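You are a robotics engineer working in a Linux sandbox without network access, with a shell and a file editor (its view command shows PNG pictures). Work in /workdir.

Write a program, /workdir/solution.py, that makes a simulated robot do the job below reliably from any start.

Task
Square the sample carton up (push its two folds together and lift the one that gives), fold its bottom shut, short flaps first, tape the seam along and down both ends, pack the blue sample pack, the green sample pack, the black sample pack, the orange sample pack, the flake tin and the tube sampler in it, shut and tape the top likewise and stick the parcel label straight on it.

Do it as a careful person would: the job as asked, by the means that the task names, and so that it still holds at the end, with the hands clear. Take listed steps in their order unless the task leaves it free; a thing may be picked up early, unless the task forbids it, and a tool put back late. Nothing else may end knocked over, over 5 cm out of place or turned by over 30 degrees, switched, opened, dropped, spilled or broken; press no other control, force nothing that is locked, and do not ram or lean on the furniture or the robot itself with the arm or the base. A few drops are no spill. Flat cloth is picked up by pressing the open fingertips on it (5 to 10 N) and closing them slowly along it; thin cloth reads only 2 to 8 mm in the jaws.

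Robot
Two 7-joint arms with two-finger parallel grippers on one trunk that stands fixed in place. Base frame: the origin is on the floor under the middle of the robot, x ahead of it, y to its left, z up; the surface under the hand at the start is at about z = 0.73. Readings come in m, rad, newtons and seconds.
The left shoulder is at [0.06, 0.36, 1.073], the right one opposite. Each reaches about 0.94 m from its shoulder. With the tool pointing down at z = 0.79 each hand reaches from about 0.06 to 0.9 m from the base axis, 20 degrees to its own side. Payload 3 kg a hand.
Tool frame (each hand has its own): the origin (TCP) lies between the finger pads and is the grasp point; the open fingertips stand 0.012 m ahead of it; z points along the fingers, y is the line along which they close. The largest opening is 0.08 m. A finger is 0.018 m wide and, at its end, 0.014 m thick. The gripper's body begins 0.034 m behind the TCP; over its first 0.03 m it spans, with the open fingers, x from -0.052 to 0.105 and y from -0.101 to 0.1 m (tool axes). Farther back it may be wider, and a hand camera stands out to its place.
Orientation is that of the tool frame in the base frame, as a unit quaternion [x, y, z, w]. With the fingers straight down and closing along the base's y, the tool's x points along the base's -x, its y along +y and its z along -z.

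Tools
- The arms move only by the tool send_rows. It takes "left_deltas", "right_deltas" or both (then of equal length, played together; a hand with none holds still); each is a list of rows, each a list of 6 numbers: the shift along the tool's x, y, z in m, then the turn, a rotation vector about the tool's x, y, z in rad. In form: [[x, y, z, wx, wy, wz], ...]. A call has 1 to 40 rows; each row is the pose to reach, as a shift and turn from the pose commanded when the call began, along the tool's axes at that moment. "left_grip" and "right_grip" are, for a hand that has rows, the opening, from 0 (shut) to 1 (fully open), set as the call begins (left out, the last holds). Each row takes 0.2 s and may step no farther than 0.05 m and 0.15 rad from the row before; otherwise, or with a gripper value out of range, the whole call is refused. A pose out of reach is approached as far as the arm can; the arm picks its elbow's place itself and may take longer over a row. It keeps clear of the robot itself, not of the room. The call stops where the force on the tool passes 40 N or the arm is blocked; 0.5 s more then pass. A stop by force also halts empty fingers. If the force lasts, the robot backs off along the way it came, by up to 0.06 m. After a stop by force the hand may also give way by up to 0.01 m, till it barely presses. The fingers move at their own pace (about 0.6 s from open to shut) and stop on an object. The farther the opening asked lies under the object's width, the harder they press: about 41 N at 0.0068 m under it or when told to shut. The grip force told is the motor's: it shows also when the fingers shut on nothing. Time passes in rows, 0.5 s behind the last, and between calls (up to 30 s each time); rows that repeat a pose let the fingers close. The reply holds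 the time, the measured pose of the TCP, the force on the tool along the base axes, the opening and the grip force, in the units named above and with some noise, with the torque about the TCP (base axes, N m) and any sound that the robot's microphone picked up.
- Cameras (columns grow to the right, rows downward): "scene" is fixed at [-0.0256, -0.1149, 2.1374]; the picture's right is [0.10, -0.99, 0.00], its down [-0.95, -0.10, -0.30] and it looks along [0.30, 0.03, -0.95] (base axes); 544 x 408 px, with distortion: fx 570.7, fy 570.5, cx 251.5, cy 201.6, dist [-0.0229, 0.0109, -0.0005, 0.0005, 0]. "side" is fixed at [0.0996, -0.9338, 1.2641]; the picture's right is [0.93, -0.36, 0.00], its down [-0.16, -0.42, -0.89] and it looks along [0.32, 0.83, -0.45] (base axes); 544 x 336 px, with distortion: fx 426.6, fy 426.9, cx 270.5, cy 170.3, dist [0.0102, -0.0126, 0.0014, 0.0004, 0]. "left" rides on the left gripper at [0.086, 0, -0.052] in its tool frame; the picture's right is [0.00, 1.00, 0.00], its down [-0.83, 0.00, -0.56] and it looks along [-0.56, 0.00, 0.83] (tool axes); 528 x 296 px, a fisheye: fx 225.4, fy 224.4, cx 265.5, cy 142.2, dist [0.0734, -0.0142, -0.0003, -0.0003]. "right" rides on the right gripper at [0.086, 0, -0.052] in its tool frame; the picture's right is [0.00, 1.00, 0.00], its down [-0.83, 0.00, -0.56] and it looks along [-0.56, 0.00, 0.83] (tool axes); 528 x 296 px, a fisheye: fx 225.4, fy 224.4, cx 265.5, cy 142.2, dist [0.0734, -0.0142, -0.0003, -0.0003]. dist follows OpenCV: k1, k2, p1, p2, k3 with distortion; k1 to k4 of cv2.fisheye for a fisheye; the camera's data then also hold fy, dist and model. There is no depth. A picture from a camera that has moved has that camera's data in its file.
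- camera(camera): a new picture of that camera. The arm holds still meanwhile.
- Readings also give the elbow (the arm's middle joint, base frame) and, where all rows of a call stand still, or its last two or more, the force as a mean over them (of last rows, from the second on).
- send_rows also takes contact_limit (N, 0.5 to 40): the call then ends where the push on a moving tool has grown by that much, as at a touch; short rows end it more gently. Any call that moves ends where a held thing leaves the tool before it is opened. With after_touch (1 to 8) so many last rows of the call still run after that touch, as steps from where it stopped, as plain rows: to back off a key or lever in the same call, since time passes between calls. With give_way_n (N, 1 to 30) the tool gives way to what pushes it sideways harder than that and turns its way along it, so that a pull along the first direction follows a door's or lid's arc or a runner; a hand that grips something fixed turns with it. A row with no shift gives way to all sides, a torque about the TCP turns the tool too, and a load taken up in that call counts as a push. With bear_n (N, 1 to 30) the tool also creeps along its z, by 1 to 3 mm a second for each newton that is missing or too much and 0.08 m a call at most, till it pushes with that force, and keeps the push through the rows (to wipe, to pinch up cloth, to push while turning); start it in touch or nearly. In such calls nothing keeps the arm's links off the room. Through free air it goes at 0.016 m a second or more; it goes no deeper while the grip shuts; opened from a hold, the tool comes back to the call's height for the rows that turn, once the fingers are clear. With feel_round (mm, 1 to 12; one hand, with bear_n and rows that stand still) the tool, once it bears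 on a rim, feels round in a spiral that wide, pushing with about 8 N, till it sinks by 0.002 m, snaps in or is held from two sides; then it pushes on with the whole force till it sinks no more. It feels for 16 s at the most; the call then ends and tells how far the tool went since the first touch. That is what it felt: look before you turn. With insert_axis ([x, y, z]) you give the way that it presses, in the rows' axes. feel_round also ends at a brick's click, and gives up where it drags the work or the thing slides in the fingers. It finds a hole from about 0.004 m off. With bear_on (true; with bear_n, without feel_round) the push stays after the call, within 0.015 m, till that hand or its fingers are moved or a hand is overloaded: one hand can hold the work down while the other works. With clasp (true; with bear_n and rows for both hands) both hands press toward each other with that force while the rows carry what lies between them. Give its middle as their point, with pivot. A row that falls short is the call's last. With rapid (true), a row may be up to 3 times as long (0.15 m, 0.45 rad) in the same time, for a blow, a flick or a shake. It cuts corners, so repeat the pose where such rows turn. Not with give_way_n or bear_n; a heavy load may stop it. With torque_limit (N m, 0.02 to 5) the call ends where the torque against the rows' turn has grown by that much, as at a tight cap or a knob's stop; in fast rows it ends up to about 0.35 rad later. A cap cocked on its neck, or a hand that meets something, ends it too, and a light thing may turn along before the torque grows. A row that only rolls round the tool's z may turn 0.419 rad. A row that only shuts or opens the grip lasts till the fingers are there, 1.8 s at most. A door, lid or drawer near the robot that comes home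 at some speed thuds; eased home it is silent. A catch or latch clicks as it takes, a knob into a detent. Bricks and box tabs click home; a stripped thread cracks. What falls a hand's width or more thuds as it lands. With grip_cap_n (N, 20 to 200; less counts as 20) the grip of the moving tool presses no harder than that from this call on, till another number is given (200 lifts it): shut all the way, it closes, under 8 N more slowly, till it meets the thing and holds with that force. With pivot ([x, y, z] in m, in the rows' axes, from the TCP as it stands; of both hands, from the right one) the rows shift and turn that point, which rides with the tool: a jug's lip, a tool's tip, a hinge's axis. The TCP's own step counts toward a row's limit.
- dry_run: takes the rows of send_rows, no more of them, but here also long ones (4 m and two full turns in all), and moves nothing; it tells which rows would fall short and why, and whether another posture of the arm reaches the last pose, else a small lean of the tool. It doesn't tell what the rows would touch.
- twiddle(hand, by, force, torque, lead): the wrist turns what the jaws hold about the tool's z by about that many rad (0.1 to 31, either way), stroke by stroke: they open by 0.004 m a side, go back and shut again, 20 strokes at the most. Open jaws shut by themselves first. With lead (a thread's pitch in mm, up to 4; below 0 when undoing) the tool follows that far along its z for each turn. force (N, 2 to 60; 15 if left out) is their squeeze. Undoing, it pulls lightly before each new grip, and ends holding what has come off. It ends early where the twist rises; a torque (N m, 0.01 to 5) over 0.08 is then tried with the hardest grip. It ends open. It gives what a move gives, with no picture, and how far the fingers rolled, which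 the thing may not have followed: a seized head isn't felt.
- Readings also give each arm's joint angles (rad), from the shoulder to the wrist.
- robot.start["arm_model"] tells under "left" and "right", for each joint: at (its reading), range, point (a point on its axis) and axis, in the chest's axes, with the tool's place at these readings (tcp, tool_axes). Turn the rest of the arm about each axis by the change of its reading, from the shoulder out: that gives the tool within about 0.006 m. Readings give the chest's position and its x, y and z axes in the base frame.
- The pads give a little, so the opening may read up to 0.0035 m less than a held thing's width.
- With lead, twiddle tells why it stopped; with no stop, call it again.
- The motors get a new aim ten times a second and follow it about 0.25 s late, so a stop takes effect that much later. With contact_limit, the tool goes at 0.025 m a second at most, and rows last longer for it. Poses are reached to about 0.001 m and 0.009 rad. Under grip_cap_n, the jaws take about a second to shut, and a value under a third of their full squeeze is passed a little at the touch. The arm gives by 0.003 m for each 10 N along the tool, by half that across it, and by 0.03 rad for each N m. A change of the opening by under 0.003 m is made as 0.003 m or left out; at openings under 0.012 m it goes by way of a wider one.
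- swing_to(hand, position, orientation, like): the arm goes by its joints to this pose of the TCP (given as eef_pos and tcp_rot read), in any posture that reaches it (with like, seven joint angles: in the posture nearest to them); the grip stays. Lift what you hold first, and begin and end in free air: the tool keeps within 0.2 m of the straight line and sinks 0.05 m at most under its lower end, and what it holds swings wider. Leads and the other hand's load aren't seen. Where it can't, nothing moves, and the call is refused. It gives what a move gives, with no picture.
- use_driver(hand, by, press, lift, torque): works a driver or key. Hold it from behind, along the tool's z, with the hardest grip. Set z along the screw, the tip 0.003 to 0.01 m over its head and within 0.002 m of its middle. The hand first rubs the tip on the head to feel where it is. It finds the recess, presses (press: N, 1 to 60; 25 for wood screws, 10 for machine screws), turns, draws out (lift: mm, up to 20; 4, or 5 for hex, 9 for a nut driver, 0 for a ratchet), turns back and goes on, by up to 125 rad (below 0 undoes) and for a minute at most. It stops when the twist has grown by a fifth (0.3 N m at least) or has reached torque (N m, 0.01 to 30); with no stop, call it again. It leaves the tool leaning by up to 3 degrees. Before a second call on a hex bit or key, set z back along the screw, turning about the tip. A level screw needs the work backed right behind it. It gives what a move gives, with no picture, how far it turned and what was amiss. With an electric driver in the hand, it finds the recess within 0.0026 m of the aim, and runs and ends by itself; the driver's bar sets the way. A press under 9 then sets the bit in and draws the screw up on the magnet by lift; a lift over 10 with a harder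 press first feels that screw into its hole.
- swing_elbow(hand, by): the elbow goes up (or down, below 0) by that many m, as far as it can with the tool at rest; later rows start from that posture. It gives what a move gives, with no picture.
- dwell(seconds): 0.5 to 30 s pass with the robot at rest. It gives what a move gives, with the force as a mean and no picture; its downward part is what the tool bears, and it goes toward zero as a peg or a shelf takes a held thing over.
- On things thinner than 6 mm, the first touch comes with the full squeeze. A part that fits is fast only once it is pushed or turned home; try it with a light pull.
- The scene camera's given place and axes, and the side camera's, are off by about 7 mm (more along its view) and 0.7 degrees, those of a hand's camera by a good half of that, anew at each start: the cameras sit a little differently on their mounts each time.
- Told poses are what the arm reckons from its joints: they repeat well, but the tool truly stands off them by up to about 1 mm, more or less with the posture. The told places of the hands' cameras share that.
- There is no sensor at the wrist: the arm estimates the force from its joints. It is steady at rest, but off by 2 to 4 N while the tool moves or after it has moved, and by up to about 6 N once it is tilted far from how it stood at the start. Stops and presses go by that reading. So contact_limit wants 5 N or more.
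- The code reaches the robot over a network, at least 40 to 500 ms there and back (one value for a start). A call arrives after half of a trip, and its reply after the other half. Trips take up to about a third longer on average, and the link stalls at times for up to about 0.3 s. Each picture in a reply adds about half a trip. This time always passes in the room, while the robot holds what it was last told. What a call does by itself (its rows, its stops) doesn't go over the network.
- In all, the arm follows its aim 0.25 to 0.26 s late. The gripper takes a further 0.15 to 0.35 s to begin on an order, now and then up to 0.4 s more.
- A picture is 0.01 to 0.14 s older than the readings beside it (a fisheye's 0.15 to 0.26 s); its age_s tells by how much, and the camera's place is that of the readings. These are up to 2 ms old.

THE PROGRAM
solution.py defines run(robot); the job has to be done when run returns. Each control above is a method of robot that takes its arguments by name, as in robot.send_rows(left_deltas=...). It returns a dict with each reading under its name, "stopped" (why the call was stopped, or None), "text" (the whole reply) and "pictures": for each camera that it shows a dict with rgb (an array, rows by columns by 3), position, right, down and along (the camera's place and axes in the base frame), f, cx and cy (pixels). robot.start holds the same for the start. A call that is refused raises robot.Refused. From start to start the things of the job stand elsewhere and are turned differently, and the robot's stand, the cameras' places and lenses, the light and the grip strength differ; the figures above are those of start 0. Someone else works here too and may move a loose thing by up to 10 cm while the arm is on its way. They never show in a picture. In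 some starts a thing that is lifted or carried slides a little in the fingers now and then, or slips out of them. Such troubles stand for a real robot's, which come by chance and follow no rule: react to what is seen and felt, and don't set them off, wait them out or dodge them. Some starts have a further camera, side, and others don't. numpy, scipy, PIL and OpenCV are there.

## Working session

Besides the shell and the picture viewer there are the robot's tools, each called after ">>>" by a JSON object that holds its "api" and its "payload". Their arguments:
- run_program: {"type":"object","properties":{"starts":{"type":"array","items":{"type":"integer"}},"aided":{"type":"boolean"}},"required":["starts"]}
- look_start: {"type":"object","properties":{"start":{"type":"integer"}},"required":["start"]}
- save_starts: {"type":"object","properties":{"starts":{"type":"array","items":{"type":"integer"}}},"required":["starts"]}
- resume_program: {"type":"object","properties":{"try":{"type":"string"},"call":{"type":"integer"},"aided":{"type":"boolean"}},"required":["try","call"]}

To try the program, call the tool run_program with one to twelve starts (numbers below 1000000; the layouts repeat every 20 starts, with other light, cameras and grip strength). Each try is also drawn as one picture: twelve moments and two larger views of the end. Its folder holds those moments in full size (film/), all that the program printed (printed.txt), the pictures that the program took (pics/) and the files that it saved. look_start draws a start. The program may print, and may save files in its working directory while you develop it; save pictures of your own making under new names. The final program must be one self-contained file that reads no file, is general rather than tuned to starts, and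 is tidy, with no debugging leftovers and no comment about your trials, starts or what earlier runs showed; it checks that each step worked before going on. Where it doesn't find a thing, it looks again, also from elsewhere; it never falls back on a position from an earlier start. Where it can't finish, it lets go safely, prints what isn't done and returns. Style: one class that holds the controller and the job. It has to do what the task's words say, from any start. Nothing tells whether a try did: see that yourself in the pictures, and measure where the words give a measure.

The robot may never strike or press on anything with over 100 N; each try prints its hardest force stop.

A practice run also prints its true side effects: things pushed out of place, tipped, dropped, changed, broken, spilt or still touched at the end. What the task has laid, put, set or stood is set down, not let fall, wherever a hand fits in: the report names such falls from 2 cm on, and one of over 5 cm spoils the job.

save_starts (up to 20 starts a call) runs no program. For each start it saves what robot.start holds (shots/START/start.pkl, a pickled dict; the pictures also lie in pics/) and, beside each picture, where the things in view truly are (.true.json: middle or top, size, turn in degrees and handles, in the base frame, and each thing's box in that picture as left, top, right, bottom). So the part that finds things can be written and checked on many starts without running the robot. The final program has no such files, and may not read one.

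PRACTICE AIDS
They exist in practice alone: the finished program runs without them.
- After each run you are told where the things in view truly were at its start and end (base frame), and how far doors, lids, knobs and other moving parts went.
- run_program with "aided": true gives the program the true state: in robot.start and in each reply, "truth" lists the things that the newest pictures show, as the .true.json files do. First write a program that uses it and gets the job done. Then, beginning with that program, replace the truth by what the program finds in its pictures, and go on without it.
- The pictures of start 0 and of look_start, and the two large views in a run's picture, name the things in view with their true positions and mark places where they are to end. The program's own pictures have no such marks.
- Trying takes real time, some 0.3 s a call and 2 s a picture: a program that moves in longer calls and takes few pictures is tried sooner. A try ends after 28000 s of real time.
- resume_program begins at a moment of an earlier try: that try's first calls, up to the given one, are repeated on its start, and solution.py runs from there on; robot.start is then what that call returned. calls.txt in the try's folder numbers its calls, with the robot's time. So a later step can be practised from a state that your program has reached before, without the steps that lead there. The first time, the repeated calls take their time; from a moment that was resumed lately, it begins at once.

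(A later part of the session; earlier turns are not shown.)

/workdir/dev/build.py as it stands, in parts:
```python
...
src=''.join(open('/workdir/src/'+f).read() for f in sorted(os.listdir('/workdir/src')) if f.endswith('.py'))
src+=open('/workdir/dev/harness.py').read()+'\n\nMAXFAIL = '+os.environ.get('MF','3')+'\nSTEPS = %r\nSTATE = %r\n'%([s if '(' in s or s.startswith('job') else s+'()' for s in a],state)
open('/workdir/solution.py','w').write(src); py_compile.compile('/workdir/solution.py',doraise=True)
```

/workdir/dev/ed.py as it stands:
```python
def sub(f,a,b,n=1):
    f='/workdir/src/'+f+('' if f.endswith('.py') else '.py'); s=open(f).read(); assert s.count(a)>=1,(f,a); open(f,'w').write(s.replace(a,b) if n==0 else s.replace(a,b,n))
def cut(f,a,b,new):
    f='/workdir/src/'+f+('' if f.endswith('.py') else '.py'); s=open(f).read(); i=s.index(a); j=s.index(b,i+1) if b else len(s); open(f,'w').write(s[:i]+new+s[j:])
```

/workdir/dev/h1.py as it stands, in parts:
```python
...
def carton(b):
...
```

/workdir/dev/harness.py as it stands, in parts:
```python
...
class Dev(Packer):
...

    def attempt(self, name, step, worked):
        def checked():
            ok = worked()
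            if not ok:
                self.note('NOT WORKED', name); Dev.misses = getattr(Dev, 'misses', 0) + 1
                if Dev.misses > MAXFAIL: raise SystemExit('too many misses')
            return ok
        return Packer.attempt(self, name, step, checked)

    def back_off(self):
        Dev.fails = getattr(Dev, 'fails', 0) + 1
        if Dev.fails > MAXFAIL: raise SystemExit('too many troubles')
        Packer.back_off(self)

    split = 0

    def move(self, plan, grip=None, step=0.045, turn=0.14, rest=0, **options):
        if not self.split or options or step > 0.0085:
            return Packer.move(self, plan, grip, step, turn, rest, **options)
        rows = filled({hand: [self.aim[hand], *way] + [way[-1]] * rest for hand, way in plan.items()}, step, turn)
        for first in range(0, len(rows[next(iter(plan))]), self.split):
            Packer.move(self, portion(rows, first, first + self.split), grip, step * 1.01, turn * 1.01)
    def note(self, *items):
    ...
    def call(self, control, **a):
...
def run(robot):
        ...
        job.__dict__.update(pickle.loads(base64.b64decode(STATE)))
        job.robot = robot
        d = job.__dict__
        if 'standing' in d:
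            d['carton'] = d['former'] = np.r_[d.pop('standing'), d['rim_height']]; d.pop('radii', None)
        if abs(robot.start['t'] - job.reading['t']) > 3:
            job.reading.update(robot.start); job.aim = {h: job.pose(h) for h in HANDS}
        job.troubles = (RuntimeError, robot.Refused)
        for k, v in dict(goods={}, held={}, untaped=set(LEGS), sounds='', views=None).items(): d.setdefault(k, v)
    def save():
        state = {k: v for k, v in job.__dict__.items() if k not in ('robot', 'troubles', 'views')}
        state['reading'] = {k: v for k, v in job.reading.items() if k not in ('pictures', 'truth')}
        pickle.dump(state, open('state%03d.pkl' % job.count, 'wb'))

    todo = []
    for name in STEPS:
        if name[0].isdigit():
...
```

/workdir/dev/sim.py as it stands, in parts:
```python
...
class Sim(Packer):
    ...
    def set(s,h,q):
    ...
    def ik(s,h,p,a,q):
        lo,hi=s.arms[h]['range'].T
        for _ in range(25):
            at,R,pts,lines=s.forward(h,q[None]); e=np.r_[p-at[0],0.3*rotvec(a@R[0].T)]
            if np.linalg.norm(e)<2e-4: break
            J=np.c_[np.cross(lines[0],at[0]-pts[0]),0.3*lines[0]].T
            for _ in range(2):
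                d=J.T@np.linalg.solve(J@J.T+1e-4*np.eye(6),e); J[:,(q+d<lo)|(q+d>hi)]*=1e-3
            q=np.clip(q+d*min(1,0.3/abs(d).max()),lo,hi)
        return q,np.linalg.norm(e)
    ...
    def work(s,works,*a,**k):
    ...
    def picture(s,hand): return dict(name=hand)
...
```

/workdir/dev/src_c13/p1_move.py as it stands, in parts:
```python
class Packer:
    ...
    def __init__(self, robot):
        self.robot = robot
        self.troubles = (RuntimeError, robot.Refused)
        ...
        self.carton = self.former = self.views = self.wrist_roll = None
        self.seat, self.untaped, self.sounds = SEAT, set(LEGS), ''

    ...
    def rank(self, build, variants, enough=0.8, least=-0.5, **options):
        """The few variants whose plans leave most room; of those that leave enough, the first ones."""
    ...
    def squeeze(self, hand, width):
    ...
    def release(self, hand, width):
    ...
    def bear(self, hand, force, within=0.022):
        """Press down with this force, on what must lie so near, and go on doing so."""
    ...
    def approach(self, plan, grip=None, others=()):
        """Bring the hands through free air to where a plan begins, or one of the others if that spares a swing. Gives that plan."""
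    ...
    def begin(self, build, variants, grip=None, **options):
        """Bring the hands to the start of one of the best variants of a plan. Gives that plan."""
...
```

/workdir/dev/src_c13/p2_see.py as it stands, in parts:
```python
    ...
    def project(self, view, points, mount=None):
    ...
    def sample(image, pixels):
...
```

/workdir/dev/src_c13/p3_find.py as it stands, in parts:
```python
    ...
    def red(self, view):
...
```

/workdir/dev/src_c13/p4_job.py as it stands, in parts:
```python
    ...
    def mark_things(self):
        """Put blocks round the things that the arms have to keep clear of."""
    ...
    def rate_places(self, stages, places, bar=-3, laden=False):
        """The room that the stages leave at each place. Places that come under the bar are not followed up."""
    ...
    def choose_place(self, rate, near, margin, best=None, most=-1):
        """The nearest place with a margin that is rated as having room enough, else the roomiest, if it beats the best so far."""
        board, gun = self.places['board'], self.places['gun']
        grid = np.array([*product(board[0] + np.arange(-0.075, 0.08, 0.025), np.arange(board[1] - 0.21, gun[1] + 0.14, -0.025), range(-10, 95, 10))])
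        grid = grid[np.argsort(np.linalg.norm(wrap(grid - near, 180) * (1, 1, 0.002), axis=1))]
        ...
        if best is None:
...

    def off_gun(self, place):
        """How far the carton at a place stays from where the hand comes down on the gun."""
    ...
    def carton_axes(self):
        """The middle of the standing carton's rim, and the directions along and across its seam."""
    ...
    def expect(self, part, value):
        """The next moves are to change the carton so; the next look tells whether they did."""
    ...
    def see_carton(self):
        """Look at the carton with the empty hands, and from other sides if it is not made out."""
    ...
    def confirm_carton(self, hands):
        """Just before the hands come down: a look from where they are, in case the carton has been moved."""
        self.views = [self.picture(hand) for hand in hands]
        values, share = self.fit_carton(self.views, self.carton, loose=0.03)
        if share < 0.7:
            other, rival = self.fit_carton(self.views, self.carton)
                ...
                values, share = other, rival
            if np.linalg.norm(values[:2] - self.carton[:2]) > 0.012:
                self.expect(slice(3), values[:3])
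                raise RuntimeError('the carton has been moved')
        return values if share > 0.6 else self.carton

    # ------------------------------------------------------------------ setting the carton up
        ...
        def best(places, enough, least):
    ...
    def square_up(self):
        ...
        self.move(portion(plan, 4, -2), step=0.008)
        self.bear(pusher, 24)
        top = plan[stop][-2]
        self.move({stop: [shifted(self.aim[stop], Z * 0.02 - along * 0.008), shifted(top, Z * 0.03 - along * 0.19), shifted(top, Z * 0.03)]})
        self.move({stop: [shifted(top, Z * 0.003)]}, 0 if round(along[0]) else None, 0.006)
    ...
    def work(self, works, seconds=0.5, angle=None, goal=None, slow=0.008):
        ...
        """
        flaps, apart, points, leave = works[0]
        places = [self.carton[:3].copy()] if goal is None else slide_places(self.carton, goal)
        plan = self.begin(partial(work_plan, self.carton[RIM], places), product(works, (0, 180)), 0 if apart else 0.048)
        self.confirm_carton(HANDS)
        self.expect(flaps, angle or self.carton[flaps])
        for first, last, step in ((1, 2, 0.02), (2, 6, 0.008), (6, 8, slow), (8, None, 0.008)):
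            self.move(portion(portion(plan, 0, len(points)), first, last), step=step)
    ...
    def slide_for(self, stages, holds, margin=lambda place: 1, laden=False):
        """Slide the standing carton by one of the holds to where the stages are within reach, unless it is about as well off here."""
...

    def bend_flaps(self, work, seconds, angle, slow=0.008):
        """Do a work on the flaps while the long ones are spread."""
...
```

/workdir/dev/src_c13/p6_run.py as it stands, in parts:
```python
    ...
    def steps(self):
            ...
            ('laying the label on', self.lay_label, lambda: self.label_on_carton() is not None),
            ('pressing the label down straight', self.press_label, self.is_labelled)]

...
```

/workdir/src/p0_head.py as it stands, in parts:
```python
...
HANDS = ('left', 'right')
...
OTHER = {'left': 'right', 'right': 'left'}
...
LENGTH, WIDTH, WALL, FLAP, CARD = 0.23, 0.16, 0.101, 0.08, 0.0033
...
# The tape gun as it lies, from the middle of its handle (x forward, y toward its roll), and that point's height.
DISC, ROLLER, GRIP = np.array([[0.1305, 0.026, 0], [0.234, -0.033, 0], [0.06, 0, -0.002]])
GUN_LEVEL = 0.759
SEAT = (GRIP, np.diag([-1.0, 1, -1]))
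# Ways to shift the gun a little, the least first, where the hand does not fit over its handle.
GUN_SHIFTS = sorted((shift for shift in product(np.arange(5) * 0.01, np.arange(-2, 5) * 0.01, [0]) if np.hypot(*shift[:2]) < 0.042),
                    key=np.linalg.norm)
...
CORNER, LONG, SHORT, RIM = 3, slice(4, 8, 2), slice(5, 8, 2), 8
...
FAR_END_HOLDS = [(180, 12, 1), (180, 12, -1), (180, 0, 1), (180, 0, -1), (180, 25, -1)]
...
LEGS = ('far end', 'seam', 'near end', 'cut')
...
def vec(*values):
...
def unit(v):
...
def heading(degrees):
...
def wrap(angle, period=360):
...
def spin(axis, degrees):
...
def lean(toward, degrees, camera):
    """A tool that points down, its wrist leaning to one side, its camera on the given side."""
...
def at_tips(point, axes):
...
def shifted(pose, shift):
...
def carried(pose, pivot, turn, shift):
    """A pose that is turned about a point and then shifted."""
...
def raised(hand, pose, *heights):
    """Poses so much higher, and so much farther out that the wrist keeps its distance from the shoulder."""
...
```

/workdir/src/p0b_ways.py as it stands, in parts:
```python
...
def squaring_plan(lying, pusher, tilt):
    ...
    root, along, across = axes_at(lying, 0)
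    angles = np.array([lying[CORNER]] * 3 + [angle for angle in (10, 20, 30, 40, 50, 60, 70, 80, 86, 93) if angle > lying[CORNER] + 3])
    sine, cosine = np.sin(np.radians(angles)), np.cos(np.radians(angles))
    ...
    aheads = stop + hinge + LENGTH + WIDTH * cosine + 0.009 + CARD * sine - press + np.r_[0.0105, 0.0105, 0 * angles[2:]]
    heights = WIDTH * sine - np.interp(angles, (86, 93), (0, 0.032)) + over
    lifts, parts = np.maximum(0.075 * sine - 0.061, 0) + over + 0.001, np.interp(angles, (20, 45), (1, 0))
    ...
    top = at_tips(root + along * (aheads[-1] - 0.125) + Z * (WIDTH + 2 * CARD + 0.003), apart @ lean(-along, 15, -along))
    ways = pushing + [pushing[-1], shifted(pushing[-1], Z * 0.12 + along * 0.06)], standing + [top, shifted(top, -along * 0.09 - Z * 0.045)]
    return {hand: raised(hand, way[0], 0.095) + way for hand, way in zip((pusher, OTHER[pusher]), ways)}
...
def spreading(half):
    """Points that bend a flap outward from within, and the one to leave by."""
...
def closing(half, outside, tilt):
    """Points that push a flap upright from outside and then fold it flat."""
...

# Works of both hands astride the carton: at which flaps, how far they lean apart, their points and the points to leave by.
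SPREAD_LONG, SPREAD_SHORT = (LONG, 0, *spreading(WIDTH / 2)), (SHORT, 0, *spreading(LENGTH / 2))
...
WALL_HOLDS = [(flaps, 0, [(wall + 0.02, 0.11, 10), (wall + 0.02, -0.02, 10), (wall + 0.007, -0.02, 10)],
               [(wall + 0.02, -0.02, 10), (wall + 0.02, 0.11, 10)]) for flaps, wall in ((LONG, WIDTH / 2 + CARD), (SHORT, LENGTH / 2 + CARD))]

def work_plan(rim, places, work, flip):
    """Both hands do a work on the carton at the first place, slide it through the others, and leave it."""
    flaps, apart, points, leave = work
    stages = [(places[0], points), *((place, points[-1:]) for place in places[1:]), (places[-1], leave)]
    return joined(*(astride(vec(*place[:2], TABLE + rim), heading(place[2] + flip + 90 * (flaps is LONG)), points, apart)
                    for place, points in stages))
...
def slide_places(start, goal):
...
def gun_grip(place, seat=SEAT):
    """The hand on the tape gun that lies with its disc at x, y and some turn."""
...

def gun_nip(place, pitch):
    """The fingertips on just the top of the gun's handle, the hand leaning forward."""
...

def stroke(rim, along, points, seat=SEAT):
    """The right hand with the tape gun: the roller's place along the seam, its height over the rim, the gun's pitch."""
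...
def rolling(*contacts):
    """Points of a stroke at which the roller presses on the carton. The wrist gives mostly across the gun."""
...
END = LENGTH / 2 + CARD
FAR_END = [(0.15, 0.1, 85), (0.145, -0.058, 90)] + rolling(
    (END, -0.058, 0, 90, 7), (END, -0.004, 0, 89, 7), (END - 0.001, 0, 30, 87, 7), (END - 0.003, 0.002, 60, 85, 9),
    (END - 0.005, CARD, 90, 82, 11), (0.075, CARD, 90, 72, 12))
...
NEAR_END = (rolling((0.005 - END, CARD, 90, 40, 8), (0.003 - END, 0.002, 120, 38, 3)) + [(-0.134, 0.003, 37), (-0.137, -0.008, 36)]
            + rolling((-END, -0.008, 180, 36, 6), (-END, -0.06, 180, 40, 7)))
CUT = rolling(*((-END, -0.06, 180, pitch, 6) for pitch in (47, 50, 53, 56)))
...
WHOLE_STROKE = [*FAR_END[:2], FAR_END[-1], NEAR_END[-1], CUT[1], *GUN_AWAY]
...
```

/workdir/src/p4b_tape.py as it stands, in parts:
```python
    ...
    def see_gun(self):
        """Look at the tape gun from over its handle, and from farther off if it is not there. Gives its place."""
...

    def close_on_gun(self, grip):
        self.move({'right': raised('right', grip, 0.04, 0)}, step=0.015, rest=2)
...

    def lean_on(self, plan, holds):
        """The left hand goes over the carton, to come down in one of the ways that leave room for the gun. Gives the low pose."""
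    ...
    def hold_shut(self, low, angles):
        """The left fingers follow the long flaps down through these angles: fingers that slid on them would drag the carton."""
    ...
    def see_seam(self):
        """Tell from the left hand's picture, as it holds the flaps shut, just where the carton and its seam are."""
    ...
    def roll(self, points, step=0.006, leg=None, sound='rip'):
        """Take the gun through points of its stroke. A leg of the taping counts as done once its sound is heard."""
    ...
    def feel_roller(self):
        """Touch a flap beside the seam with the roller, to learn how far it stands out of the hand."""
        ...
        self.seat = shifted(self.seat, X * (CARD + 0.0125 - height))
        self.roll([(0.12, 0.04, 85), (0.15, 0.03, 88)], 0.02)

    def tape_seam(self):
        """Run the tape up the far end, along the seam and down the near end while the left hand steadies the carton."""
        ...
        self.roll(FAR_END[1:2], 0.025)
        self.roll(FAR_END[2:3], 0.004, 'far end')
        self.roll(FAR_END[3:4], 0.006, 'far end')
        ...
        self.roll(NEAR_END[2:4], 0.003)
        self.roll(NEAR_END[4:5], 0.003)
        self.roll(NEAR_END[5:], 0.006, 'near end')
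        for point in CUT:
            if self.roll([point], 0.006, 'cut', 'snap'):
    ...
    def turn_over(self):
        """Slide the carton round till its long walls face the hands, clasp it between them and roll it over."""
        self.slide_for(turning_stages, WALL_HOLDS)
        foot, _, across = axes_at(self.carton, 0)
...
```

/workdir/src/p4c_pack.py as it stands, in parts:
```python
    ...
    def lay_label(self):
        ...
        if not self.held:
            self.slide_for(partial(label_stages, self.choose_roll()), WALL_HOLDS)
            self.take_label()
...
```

```bash
cd /workdir; python3 - <<'E'
exec(open('/workdir/dev/ed.py').read())
# gun
sub('p0_head','[0.06, 0, -0.002]','[0.062, 0, -0.002]')
sub('p0_head',"product(np.arange(5) * 0.01, np.arange(-2, 5) * 0.01, [0]) if np.hypot(*shift[:2]) < 0.042)","product(np.arange(5) * 0.01, np.arange(-2, 5) * 0.01, [0]) if np.hypot(*shift[:2]) < 0.0405)")
cut('p0b_ways','def gun_nip(','def stroke(','''def gun_taking(place):
    """The hand comes down behind the gun's roll and moves up to it, where it bears the gun's weight best."""
    return [shifted(gun_grip(place), Z * height - heading(place[2]) * back) for height, back in ((0.042, 0.009), (0, 0.009), (0, 0))]


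def gun_nip(place, pitch, height=0):
    """The fingertips on just the top of the gun's handle, the hand leaning forward."""
    forward = heading(place[2])
    return at_tips(gun_grip(place)[0] - forward * 0.02 + Z * (0.007 + height), lean(forward, pitch, -forward))


''')
cut('p4b_tape','    def close_on_gun(','    def lean_on(','''    def close_on_gun(self, way):
        self.move({'right': way[:1]}, step=0.015, rest=1)
        if self.move({'right': way[1:]}, step=0.005, contact_limit=8) or abs(self.squeeze('right', 0) - 0.022) > 0.004:
            raise RuntimeError('the tape gun was not caught')

    def free_gun(self, place):
        """Where the hand does not fit over the gun's handle, draw the gun a little way by the top of the handle."""
        del self.things['gun']
        shift, = self.rank(lambda shift: {'right': gun_taking(place + shift)}, zip(GUN_SHIFTS), 0.4, -2)[0]
        self.mark_things()
        self.places['gun left'] = place + shift
        if not any(shift):
            return place
        way = self.begin(lambda pitch: {'right': [gun_nip(place + part * shift, pitch, height)
                                                  for part, height in ((0, 0.035), (0, 0), (1, 0), (1, 0.05))]},
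                         zip((0, 20)), enough=0.3)['right']
        self.close_on_gun(way[:2])
        self.move({'right': way[2:3]}, step=0.005, rest=1)
        self.places['gun'] = place + shift
        self.squeeze('right', 0.048)
        self.move({'right': way[3:]})
        return self.see_gun()

    def take_gun(self):
        """Take the tape gun by its handle and lift it."""
        place = self.see_gun()
        if self.off_gun(self.carton) < -0.03:
            raise RuntimeError('the tape gun lies too near the carton')
        if np.linalg.norm(place[:2] - self.places.get('gun left', 0 * X)[:2]) > 0.02:
            place = self.free_gun(place)
        self.close_on_gun(gun_taking(place))
        self.places.setdefault('gun home', self.places['gun left'])
        self.held['right'] = 'gun'
        del self.things['gun']
        self.move({'right': raised('right', gun_grip(place), 0.05)}, step=0.01)
        self.move({'right': raised('right', gun_grip(place), 0.1, 0.2, 0.35)}, step=0.03)

    def see_droop(self):
        """In a weak grip the gun's nose sinks. Its handle then comes nearer to the camera and looks wider."""
        view, (place, axes) = self.picture('right'), self.pose('right')
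        lines = place + np.array([[[back, aside, 0] for aside in np.arange(-0.05, 0.05, 0.0005)] for back in (0.045, 0.06)]) @ axes.T
        width = 0.0005 * self.sample(self.red(view), self.project(view, lines)).sum(1).min()
        if width < 0.015:
            del self.held['right']
            raise RuntimeError('the tape gun is not in the hand')
        self.note('droop', width, 31 * (1 - 0.027 / width))
        self.seat = carried(SEAT, GRIP, spin(Y, -31 * (1 - 0.027 / width)), 0) if width > 0.03 else SEAT

    def put_gun_back(self):
        """Lay the tape gun where it was taken from. If it has slipped out of the hand, fetch it first."""
        if 'right' not in self.held:
            self.take_gun()
        way = raised('right', gun_grip(self.places['gun home']), 0.35, 0.2, 0.1, 0.03, 0.005, -0.002)
        self.approach({'right': way[:3]})
        self.move({'right': way[1:4]}, step=0.02, rest=2)
        self.move({'right': way[4:]}, step=0.0016, contact_limit=7)
        self.release('right', 0.048)
        self.shift('right', heading(self.places['gun home'][2]) * -0.005)
        self.shift('right', Z * 0.045)
        self.places['gun'] = self.places['gun left'] = self.places.pop('gun home')
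        self.mark_things()

''')
cut('p4b_tape','    def tape_seam(','        self.roll(FAR_END[2:3]','''    def feel_far_end(self):
        """Touch the far end with the roller, to learn just where along its seam the carton stands."""
        rim, along, _ = self.carton_axes()
        self.roll(FAR_END[1:2], 0.025)
        self.call('dwell', seconds=0.5)
        if not self.move({'right': stroke(rim, along, [(END - 0.015, *FAR_END[1][1:])], self.seat)}, step=0.002, contact_limit=6):
            raise RuntimeError('the roller did not meet the carton')
        place, axes = self.pose('right')
        beyond = (place + axes @ self.seat[1].T @ (ROLLER - self.seat[0]) - rim) @ along - END - 0.0115
        self.note('far end', beyond)
        self.carton[:2] += along[:2] * beyond

    def tape_seam(self):
        """Run the tape up the far end, along the seam and down the near end while the left hand steadies the carton."""
        self.slide_for(partial(taping_stages, self.carton[RIM]), TOP_HOLDS, self.off_gun, True)
        self.take_gun()
        self.see_carton()
        rim, along, across = self.carton_axes()
        self.approach({'right': stroke(rim, along, WHOLE_STROKE)})
        self.see_droop()
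        low = self.lean_on(partial(far_end_plan, rim, along), FAR_END_HOLDS)
        self.confirm_carton(['left'])
        self.hold_shut(low, range(40, 90, 8))
        self.see_seam()
        self.feel_roller()
        self.feel_far_end()
''')
sub('p4b_tape',"self.roll([(0.12, 0.04, 85), (0.15, 0.03, 88)], 0.02)","self.roll([(0.12, 0.04, 85), (0.155, 0.03, 88)], 0.02)")
sub('p0b_ways',"(0.145, -0.058, 90)] + rolling(","(0.152, -0.058, 90)] + rolling(")
sub('p0b_ways',"rolling((-END, -0.008, 180, 36, 6), (-END, -0.06, 180, 40, 7)))","rolling((-END, -0.008, 180, 36, 7), (-END, -0.06, 180, 40, 8)))")
sub('p4b_tape',"        self.roll(NEAR_END[4:5], 0.003)\n","""        self.roll(NEAR_END[4:5], 0.003)
        self.note('near end', (self.pose('right')[0] + self.pose('right')[1] @ self.seat[1].T @ (ROLLER - self.seat[0]) - self.carton_axes()[0]) @ self.carton_axes()[1] + END + 0.0115)
""")
# holds
cut('p0b_ways','# Works of both hands','def work_plan(','''# Works of both hands astride the carton: at which flaps, their opening, their points and the points to leave by.
SPREAD_LONG, SPREAD_SHORT = (LONG, 0.048, *spreading(WIDTH / 2)), (SHORT, 0.048, *spreading(LENGTH / 2))
FOLD_SHORT = (SHORT, 0.048, closing(LENGTH / 2, 0.028, 15) + [(0.074, -0.034, 15)], [(0.08, 0.02, 15), (0.15, 0.13, 10)])
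FOLD_LONG = (LONG, 0, closing(WIDTH / 2, 0.088, 30), [(0.05, 0.05, 30), (0.1, 0.14, 30)])

# The works by which the carton is slid: they press on its long flaps, where these are spread or else on top.
OPEN_HOLDS = [(LONG, 0.048, [(0.13, height, 10) for height in (0.1, 0.05, -0.01)], [(0.13, 0.1, 10)])]
TOP_HOLDS = [(SHORT, 0.072, [(0.085, height, 15) for height in (0.12, 0.065, 0.001)], [(0.085, 0.1, 15)]),
             (LONG, 0, [(0.09, 0.12, 20), (0.066, 0.055, 20), (0.05, 0.018, 20), (0.047, 0.002, 20)], [(0.06, 0.06, 20), (0.1, 0.13, 20)])]


''')
sub('p0b_ways','''    flaps, apart, points, leave = work
''','''    flaps, opening, points, leave = work
''')
sub('p0b_ways',"90 * (flaps is LONG)), points, apart)","90 * (flaps is LONG)), points, 0 if opening else 10)")
sub('p4_job','''        flaps, apart, points, leave = works[0]
        places = [self.carton[:3].copy()] if goal is None else slide_places(self.carton, goal)
        plan = self.begin(partial(work_plan, self.carton[RIM], places), product(works, (0, 180)), 0 if apart else 0.048)
''','''        places = [self.carton[:3].copy()] if goal is None else slide_places(self.carton, goal)
        build = partial(work_plan, self.carton[RIM], places)
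        flaps, opening, points, leave = work = self.rank(build, product(works, (0, 180)))[0][0] if works[1:] else works[0]
        plan = self.begin(partial(build, work), zip((0, 180)), opening)
''')
cut('p4_job','        for _ in range(2):\n            here','    def bend_flaps(','''        for slides in range(4):
            here = vec(*self.carton[:2], wrap(self.carton[2] - 40, 180) + 40)
            room = self.rate_places(stages, [here], laden=laden)[0] + 0.15 * (1 + slides) if margin(here) > -0.015 else -1
            goal = self.choose_place(rate, here, margin, here, room)
            if goal is here and room > -0.5:
                return
            if goal is not here:
                self.work(holds, goal=goal)
        raise RuntimeError('the carton did not come within reach')

''')
sub('p4b_tape',"self.slide_for(turning_stages, WALL_HOLDS)","self.slide_for(turning_stages, TOP_HOLDS, lambda place: 31 - abs(place[2]))")
sub('p4c_pack',"WALL_HOLDS","TOP_HOLDS")
sub('p4_job',"range(-10, 95, 10))])","range(-20, 95, 10))])")
# squaring
sub('p0b_ways',"80, 86, 93) if","80, 86, 92) if")
sub('p0b_ways',"heights = WIDTH * sine - np.interp(angles, (86, 93), (0, 0.032)) + over","heights = WIDTH * sine - np.interp(angles, (70, 92), (0, 0.003)) + over")
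sub('p0b_ways',"ways = pushing + [pushing[-1], shifted(pushing[-1], Z * 0.12 + along * 0.06)]","ways = pushing + [shifted(pushing[-1], Z * -0.044), shifted(pushing[-1], Z * 0.09 + along * 0.06)]")
sub('p4_job','''        self.bear(pusher, 24)
''','''        self.move({pusher: plan[pusher][-2:-1]}, step=0.002, contact_limit=18)
        self.bear(pusher, 24)
''')
sub('p4_job',"self.move({stop: [shifted(self.aim[stop], Z * 0.02 - along * 0.008), shifted(top, Z * 0.03 - along * 0.19), shifted(top, Z * 0.03)]})",
"""self.move({stop: [shifted(self.aim[stop], Z * height - along * 0.011) for height in (0.004, 0.03)]}, step=0.01)
        self.move({stop: [shifted(top, Z * 0.03 - along * back) for back in (0.19, 0)]})""")
# confirm
sub('p4_job','''            if np.linalg.norm(values[:2] - self.carton[:2]) > 0.012:
                self.expect(slice(3), values[:3])
                raise RuntimeError('the carton has been moved')
        return values if share > 0.6 else self.carton
''','''        moved = np.linalg.norm(values[:2] - self.carton[:2]) > 0.012
        self.alarmed = moved and not self.alarmed
        if self.alarmed:
            self.expect(slice(3), values[:3])
            raise RuntimeError('the carton has been moved')
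        return values if share > 0.6 and not moved else self.carton
''')
sub('p4_job','''a look from where they are, in case the carton has been moved."""''','''a look from where they are, in case the carton has been moved.

        From so near it is easily mistaken, so after an alarm the look from farther off has the last word.
        """''')
sub('p1_move',"self.seat, self.untaped, self.sounds = SEAT, set(LEGS), ''","self.seat, self.untaped, self.sounds, self.alarmed = SEAT, set(LEGS), '', False")
cut('p6_run','    def back_off(','    def attempt(','''    def back_off(self):
        """Bring the hands clear, one after the other lest they lift the carton, and put the gun back. An idle hand opens."""
        self.aim = {hand: self.pose(hand) for hand in HANDS}
        for hand, pose in list(self.aim.items()):
            away = unit((pose[0] - self.aim[OTHER[hand]][0]) * (1, 1, 0)) * 0.008 - pose[1][:, 2] * 0.015
            with suppress(*self.troubles):
                self.move({hand: raised(hand, shifted(pose, away), 0, 0.06)}, None if hand in self.held else min(self.opening(hand) + 0.015, 0.08), 0.01)
        for action in [self.put_gun_back] * ('gun home' in self.places) + [partial(self.park, hand) for hand in HANDS]:
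            with suppress(*self.troubles):
                action()

''')
sub('p6_run',"""self.press_label, self.is_labelled)]""","""self.press_label, self.is_labelled),
            ('putting the tape gun back', self.back_off, lambda: 'gun home' not in self.places)]""")
s=open('/workdir/dev/harness.py').read()
s=s.replace("untaped=set(LEGS), sounds='', views=None","untaped=set(LEGS), sounds='', views=None, alarmed=False")
open('/workdir/dev/harness.py','w').write(s)
E
cat dev/sim.py | head -120
```

```text
# offline kinematic stand-in: python3 dev/sim.py [-v] [-s a-b] layout...   (layouts >= 100 are random)
import sys,pickle,os,time
os.environ['OMP_NUM_THREADS']=os.environ['OPENBLAS_NUM_THREADS']='1'
exec(compile(''.join(open('/workdir/src/'+f).read() for f in sorted(os.listdir('/workdir/src')) if f.endswith('.py')),'src','exec'))
np.set_printoptions(precision=3,suppress=True,linewidth=220)
NAMES=['g0','g1','g2']+['h%d'%i for i in range(len(HAND_BALLS)-3)]+['a%d'%i for i in range(len(ARM_BALLS))]+['upper','elbow']
L=pickle.load(open('/workdir/dev/L.pkl','rb'))
def layout(k):
    if k<100: return L[k%20]['carton'].copy(),{n:v.copy() for n,v in L[k%20]['places'].items()}
    r=np.random.default_rng(k); u=r.uniform
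    x,y=u(0.38,0.65),u(-0.05,0.12); b=vec(x+u(-0.01,0.01),y+u(0.245,0.265),u(-4,4))
    grip=vec(max(x+u(-0.09,0.02),0.305),y+u(-0.39,-0.355),0); gy=u(-10,10); disc=grip+spin(Z,gy)@(DISC-GRIP)
    c=vec(x+u(-0.02,0.04),y,-90+u(-13,15),2)
    if k%10==4: c=vec(x+0.08,y-0.12,-180+u(-5,5),2)
    return c,dict(board=b,gun=vec(*disc[:2],gy),label=vec(x+u(0,0.05),min(y+u(-0.535,-0.505),grip[1]-0.13),u(-7,5)),leaflet=vec(b[0]+u(0.21,0.245),y+u(-0.05,0.11),u(-10,12)))
class Refused(Exception): pass
class Bot:
    Refused=Refused
    def __init__(s,k): s.start=pickle.load(open(f'/workdir/shots/{k%20}/start.pkl','rb'))
class Sim(Packer):
    verbose=False
    def setup(s,k):
        s.true_carton,s.true=layout(k); s.q={h:s.joints(h) for h in HANDS}; s.cmd={h:s.pose(h) for h in HANDS}; s.worst={}; s.events=[]; s.secs=0
        b=s.true['board']; R=spin(Z,wrap(b[2],180))
        s.true_goods={n[0]:np.r_[(vec(*b[:2],0)+R@(dx,dy,0))[:2],yaw+wrap(b[2],180),TABLE+BOARD[2]] for n,(dx,dy,yaw) in zip(GOODS,((-0.131,-0.052,90),(-0.043,-0.052,90),(0.045,-0.052,90),(0.133,-0.052,90),(-0.08,0.07,0),(0.07,0.07,0)))}
    def where(s):
        f,n=sys._getframe(1),[]
        while f and f.f_code.co_name not in('attempt','main'):
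            if f.f_code.co_name not in('move','shift','<listcomp>','call','check','where','note','rank','<lambda>','<dictcomp>','set'): n.append(f.f_code.co_name)
            f=f.f_back
        return '<'.join(n[:3])
    def note(s,*it):
        if it[0]=='rank' and s.where().split('<')[0]!='best' and it[2][0]<0.25: s.events.append('rank %.2f %s'%(it[2][0],s.where()))
        if it[0]=='places': s.events.append('%s %s %.2f'%('place' if it[3]>0.35 else 'LOW place',it[2],it[3])) if it[3]<0.63 else 0
        if it[0]=='TROUBLE': s.events.append('TROUBLE %s'%it[2])
        if s.verbose: print('    ',*it)
    def check(s):
        b={h:s.balls(h,s.q[h][None])[0] for h in HANDS}
        g=np.linalg.norm(b['left'][:,None]-b['right'][None],axis=2)-s.radii('right')-s.radii('left')[:,None]; i,j=np.unravel_index(g.argmin(),g.shape)
        found=[('arms',g.min(),NAMES[i]+'-'+NAMES[j])]
        for h in HANDS:
            lo,hi=s.arms[h]['range'].T; sl=np.minimum(s.q[h]-lo,hi-s.q[h]); sl[[0,1,2,4,5,6]]=1; found.append(('joint',sl.min()/10,h[0]+str(sl.argmin()+1)))
            things=s.things
            for n,bl in things.items():
                s.things={n:bl}; g=s.clearance(b[h])-s.radii(h); s.things=things
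                if n=='table' or (n=='gun' and h=='right' and 'gun' in s.where()): g=g[6:]*0+1 if n=='gun' else np.r_[1,1,1,g[3:]]
                found.append(('thing',g.min(),h[0]+NAMES[g.argmin()]+'-'+n))
        for kind,v,t in found:
            if v<s.worst.get(kind,(9,))[0]: s.worst[kind]=(v,t,s.where())
    def set(s,h,q):
        s.q[h]=q; at,R,_,_=s.forward(h,q[None])
        s.reading.update({h+'_joint angles':q,h+'_eef_pos':at[0],h+'_tcp_rot':Rotation.from_matrix(R[0]).as_quat()})
    def ik(s,h,p,a,q):
        lo,hi=s.arms[h]['range'].T
        for _ in range(25):
            at,R,pts,lines=s.forward(h,q[None]); e=np.r_[p-at[0],0.3*rotvec(a@R[0].T)]
            if np.linalg.norm(e)<2e-4: break
            J=np.c_[np.cross(lines[0],at[0]-pts[0]),0.3*lines[0]].T
            for _ in range(2):
                d=J.T@np.linalg.solve(J@J.T+1e-4*np.eye(6),e); J[:,(q+d<lo)|(q+d>hi)]*=1e-3
            q=np.clip(q+d*min(1,0.3/abs(d).max()),lo,hi)
        return q,np.linalg.norm(e)
    def call(s,control,**a):
        text,stopped='',None
        if control in('send_rows','dry_run'):
            hands=[h for h in HANDS if h+'_deltas' in a]; base=dict(s.cmd); q=dict(s.q)
            for i in range(len(a[hands[0]+'_deltas'])):
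                for h in hands:
                    d=np.array(a[h+'_deltas'][i]); goal=(base[h][0]+base[h][1]@d[:3],base[h][1]@Rotation.from_rotvec(d[3:]).as_matrix())
                    q[h],e=s.ik(h,*goal,q[h])
                    if control=='send_rows': s.set(h,q[h]); s.cmd[h]=goal
                    if e>0.003:
                        text='out of reach, fall short'
                        if control=='send_rows': s.cmd[h]=s.pose(h); s.events.append('short %s %.3f %s'%(h,e,s.where()))
                if control=='send_rows':
                    s.secs+=0.2
                    if i%2==0 or i==len(a[hands[0]+'_deltas'])-1: s.check()
                if text: break
            if control=='dry_run': return dict(text=text)
            for h in hands:
                if h+'_grip' in a:
                    w=a[h+'_grip']*0.08; s.reading[h+'_opening']=w or (0.022 if 'gun' in s.where() else 0.003); s.reading[h+'_grip_force']=5
            if 'contact_limit' in a and 'feel_roller' in s.where():
                stopped='the force on the tool changed'; h='right'; s.set(h,s.ik(h,s.cmd[h][0]+Z*0.022,s.cmd[h][1],s.q[h])[0]); s.cmd[h]=s.pose(h)
            s.sounds+='rip snap'
        elif control=='swing_to':
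            h=a['hand']; s.set(h,s.ik(h,vec(*a['position']),Rotation.from_quat(a['orientation']).as_matrix(),vec(*a['like']))[0]); s.cmd[h]=s.pose(h); s.check(); s.events.append(('HELD ' if h in s.held else '')+'swing '+h[0]); s.secs+=3
        elif control=='swing_elbow':
            h=a['hand']; p,R=s.pose(h); s.set(h,s.solve(h,p[None],R[None],s.q[h][None],True)[0][0]); s.check()
        if s.verbose: print('  ',control,s.where(),*[s.pose(h)[0] for h in HANDS],text)
        return dict(text=text,stopped=stopped)
    slides=0
    def work(s,works,*a,**k):
        if k.get('goal') is not None: s.slides+=1; s.events.append('place-slide')
        Packer.work(s,works,*a,**k)
    def picture(s,hand): return dict(name=hand)
    def find_flat_carton(s,*a): return s.true_carton
    def fit(s,views,measure,shape,start,*a,**k): return start.copy(),1
    def seek(s,views,measure,shape,start,*a,**k): return start.copy()
    def find_board(s,*a): return s.true['board']
    def find_leaflet(s,*a): return s.true['leaflet']
    def find_gun(s,*a): return s.places.get('gun',s.true['gun']).copy()
    def find_label(s,views,around,reach,height=FEEDER,yaw=0):
        return s.carton[:3].copy() if height!=FEEDER else None if reach<0.05 else s.true['label']
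    def find_goods(s,views,item,*a): return s.true_goods[item[0]].copy()
    def values_at(s,views,measure,points): return np.zeros(points.shape[:-1]),None
    def sees_tape(s): return 'turn_over' not in s.where()
    def back_off(s): raise SystemExit
def main(k,first,last):
    s=Sim(Bot(k)); s.setup(k); out=[]; t0=time.process_time()
    for i,step in enumerate(s.steps()):
        if i>last: break
        s.worst,s.events=({},[]); s.verbose=VERBOSE and i>=first
        try: ok=s.attempt(*step)
        except SystemExit: ok=False
        bad=['%s %.0f %s %s'%(kind,v*1000,t,w) for kind,(v,t,w) in s.worst.items() if v<LIMIT[kind]]
        ev=[e for e in dict.fromkeys(s.events) if SHOW or not e.startswith(('swing','place'))]
        if i>=first and (bad or ev): out.append('  %d: %s'%(i,'; '.join(ev+bad)))
        if i>=first-1: pickle.dump({a:b for a,b in s.__dict__.items() if a not in('robot','troubles')},open('/tmp/sim_%d_%d.pkl'%(k,i),'wb'))
        if not ok: break
```

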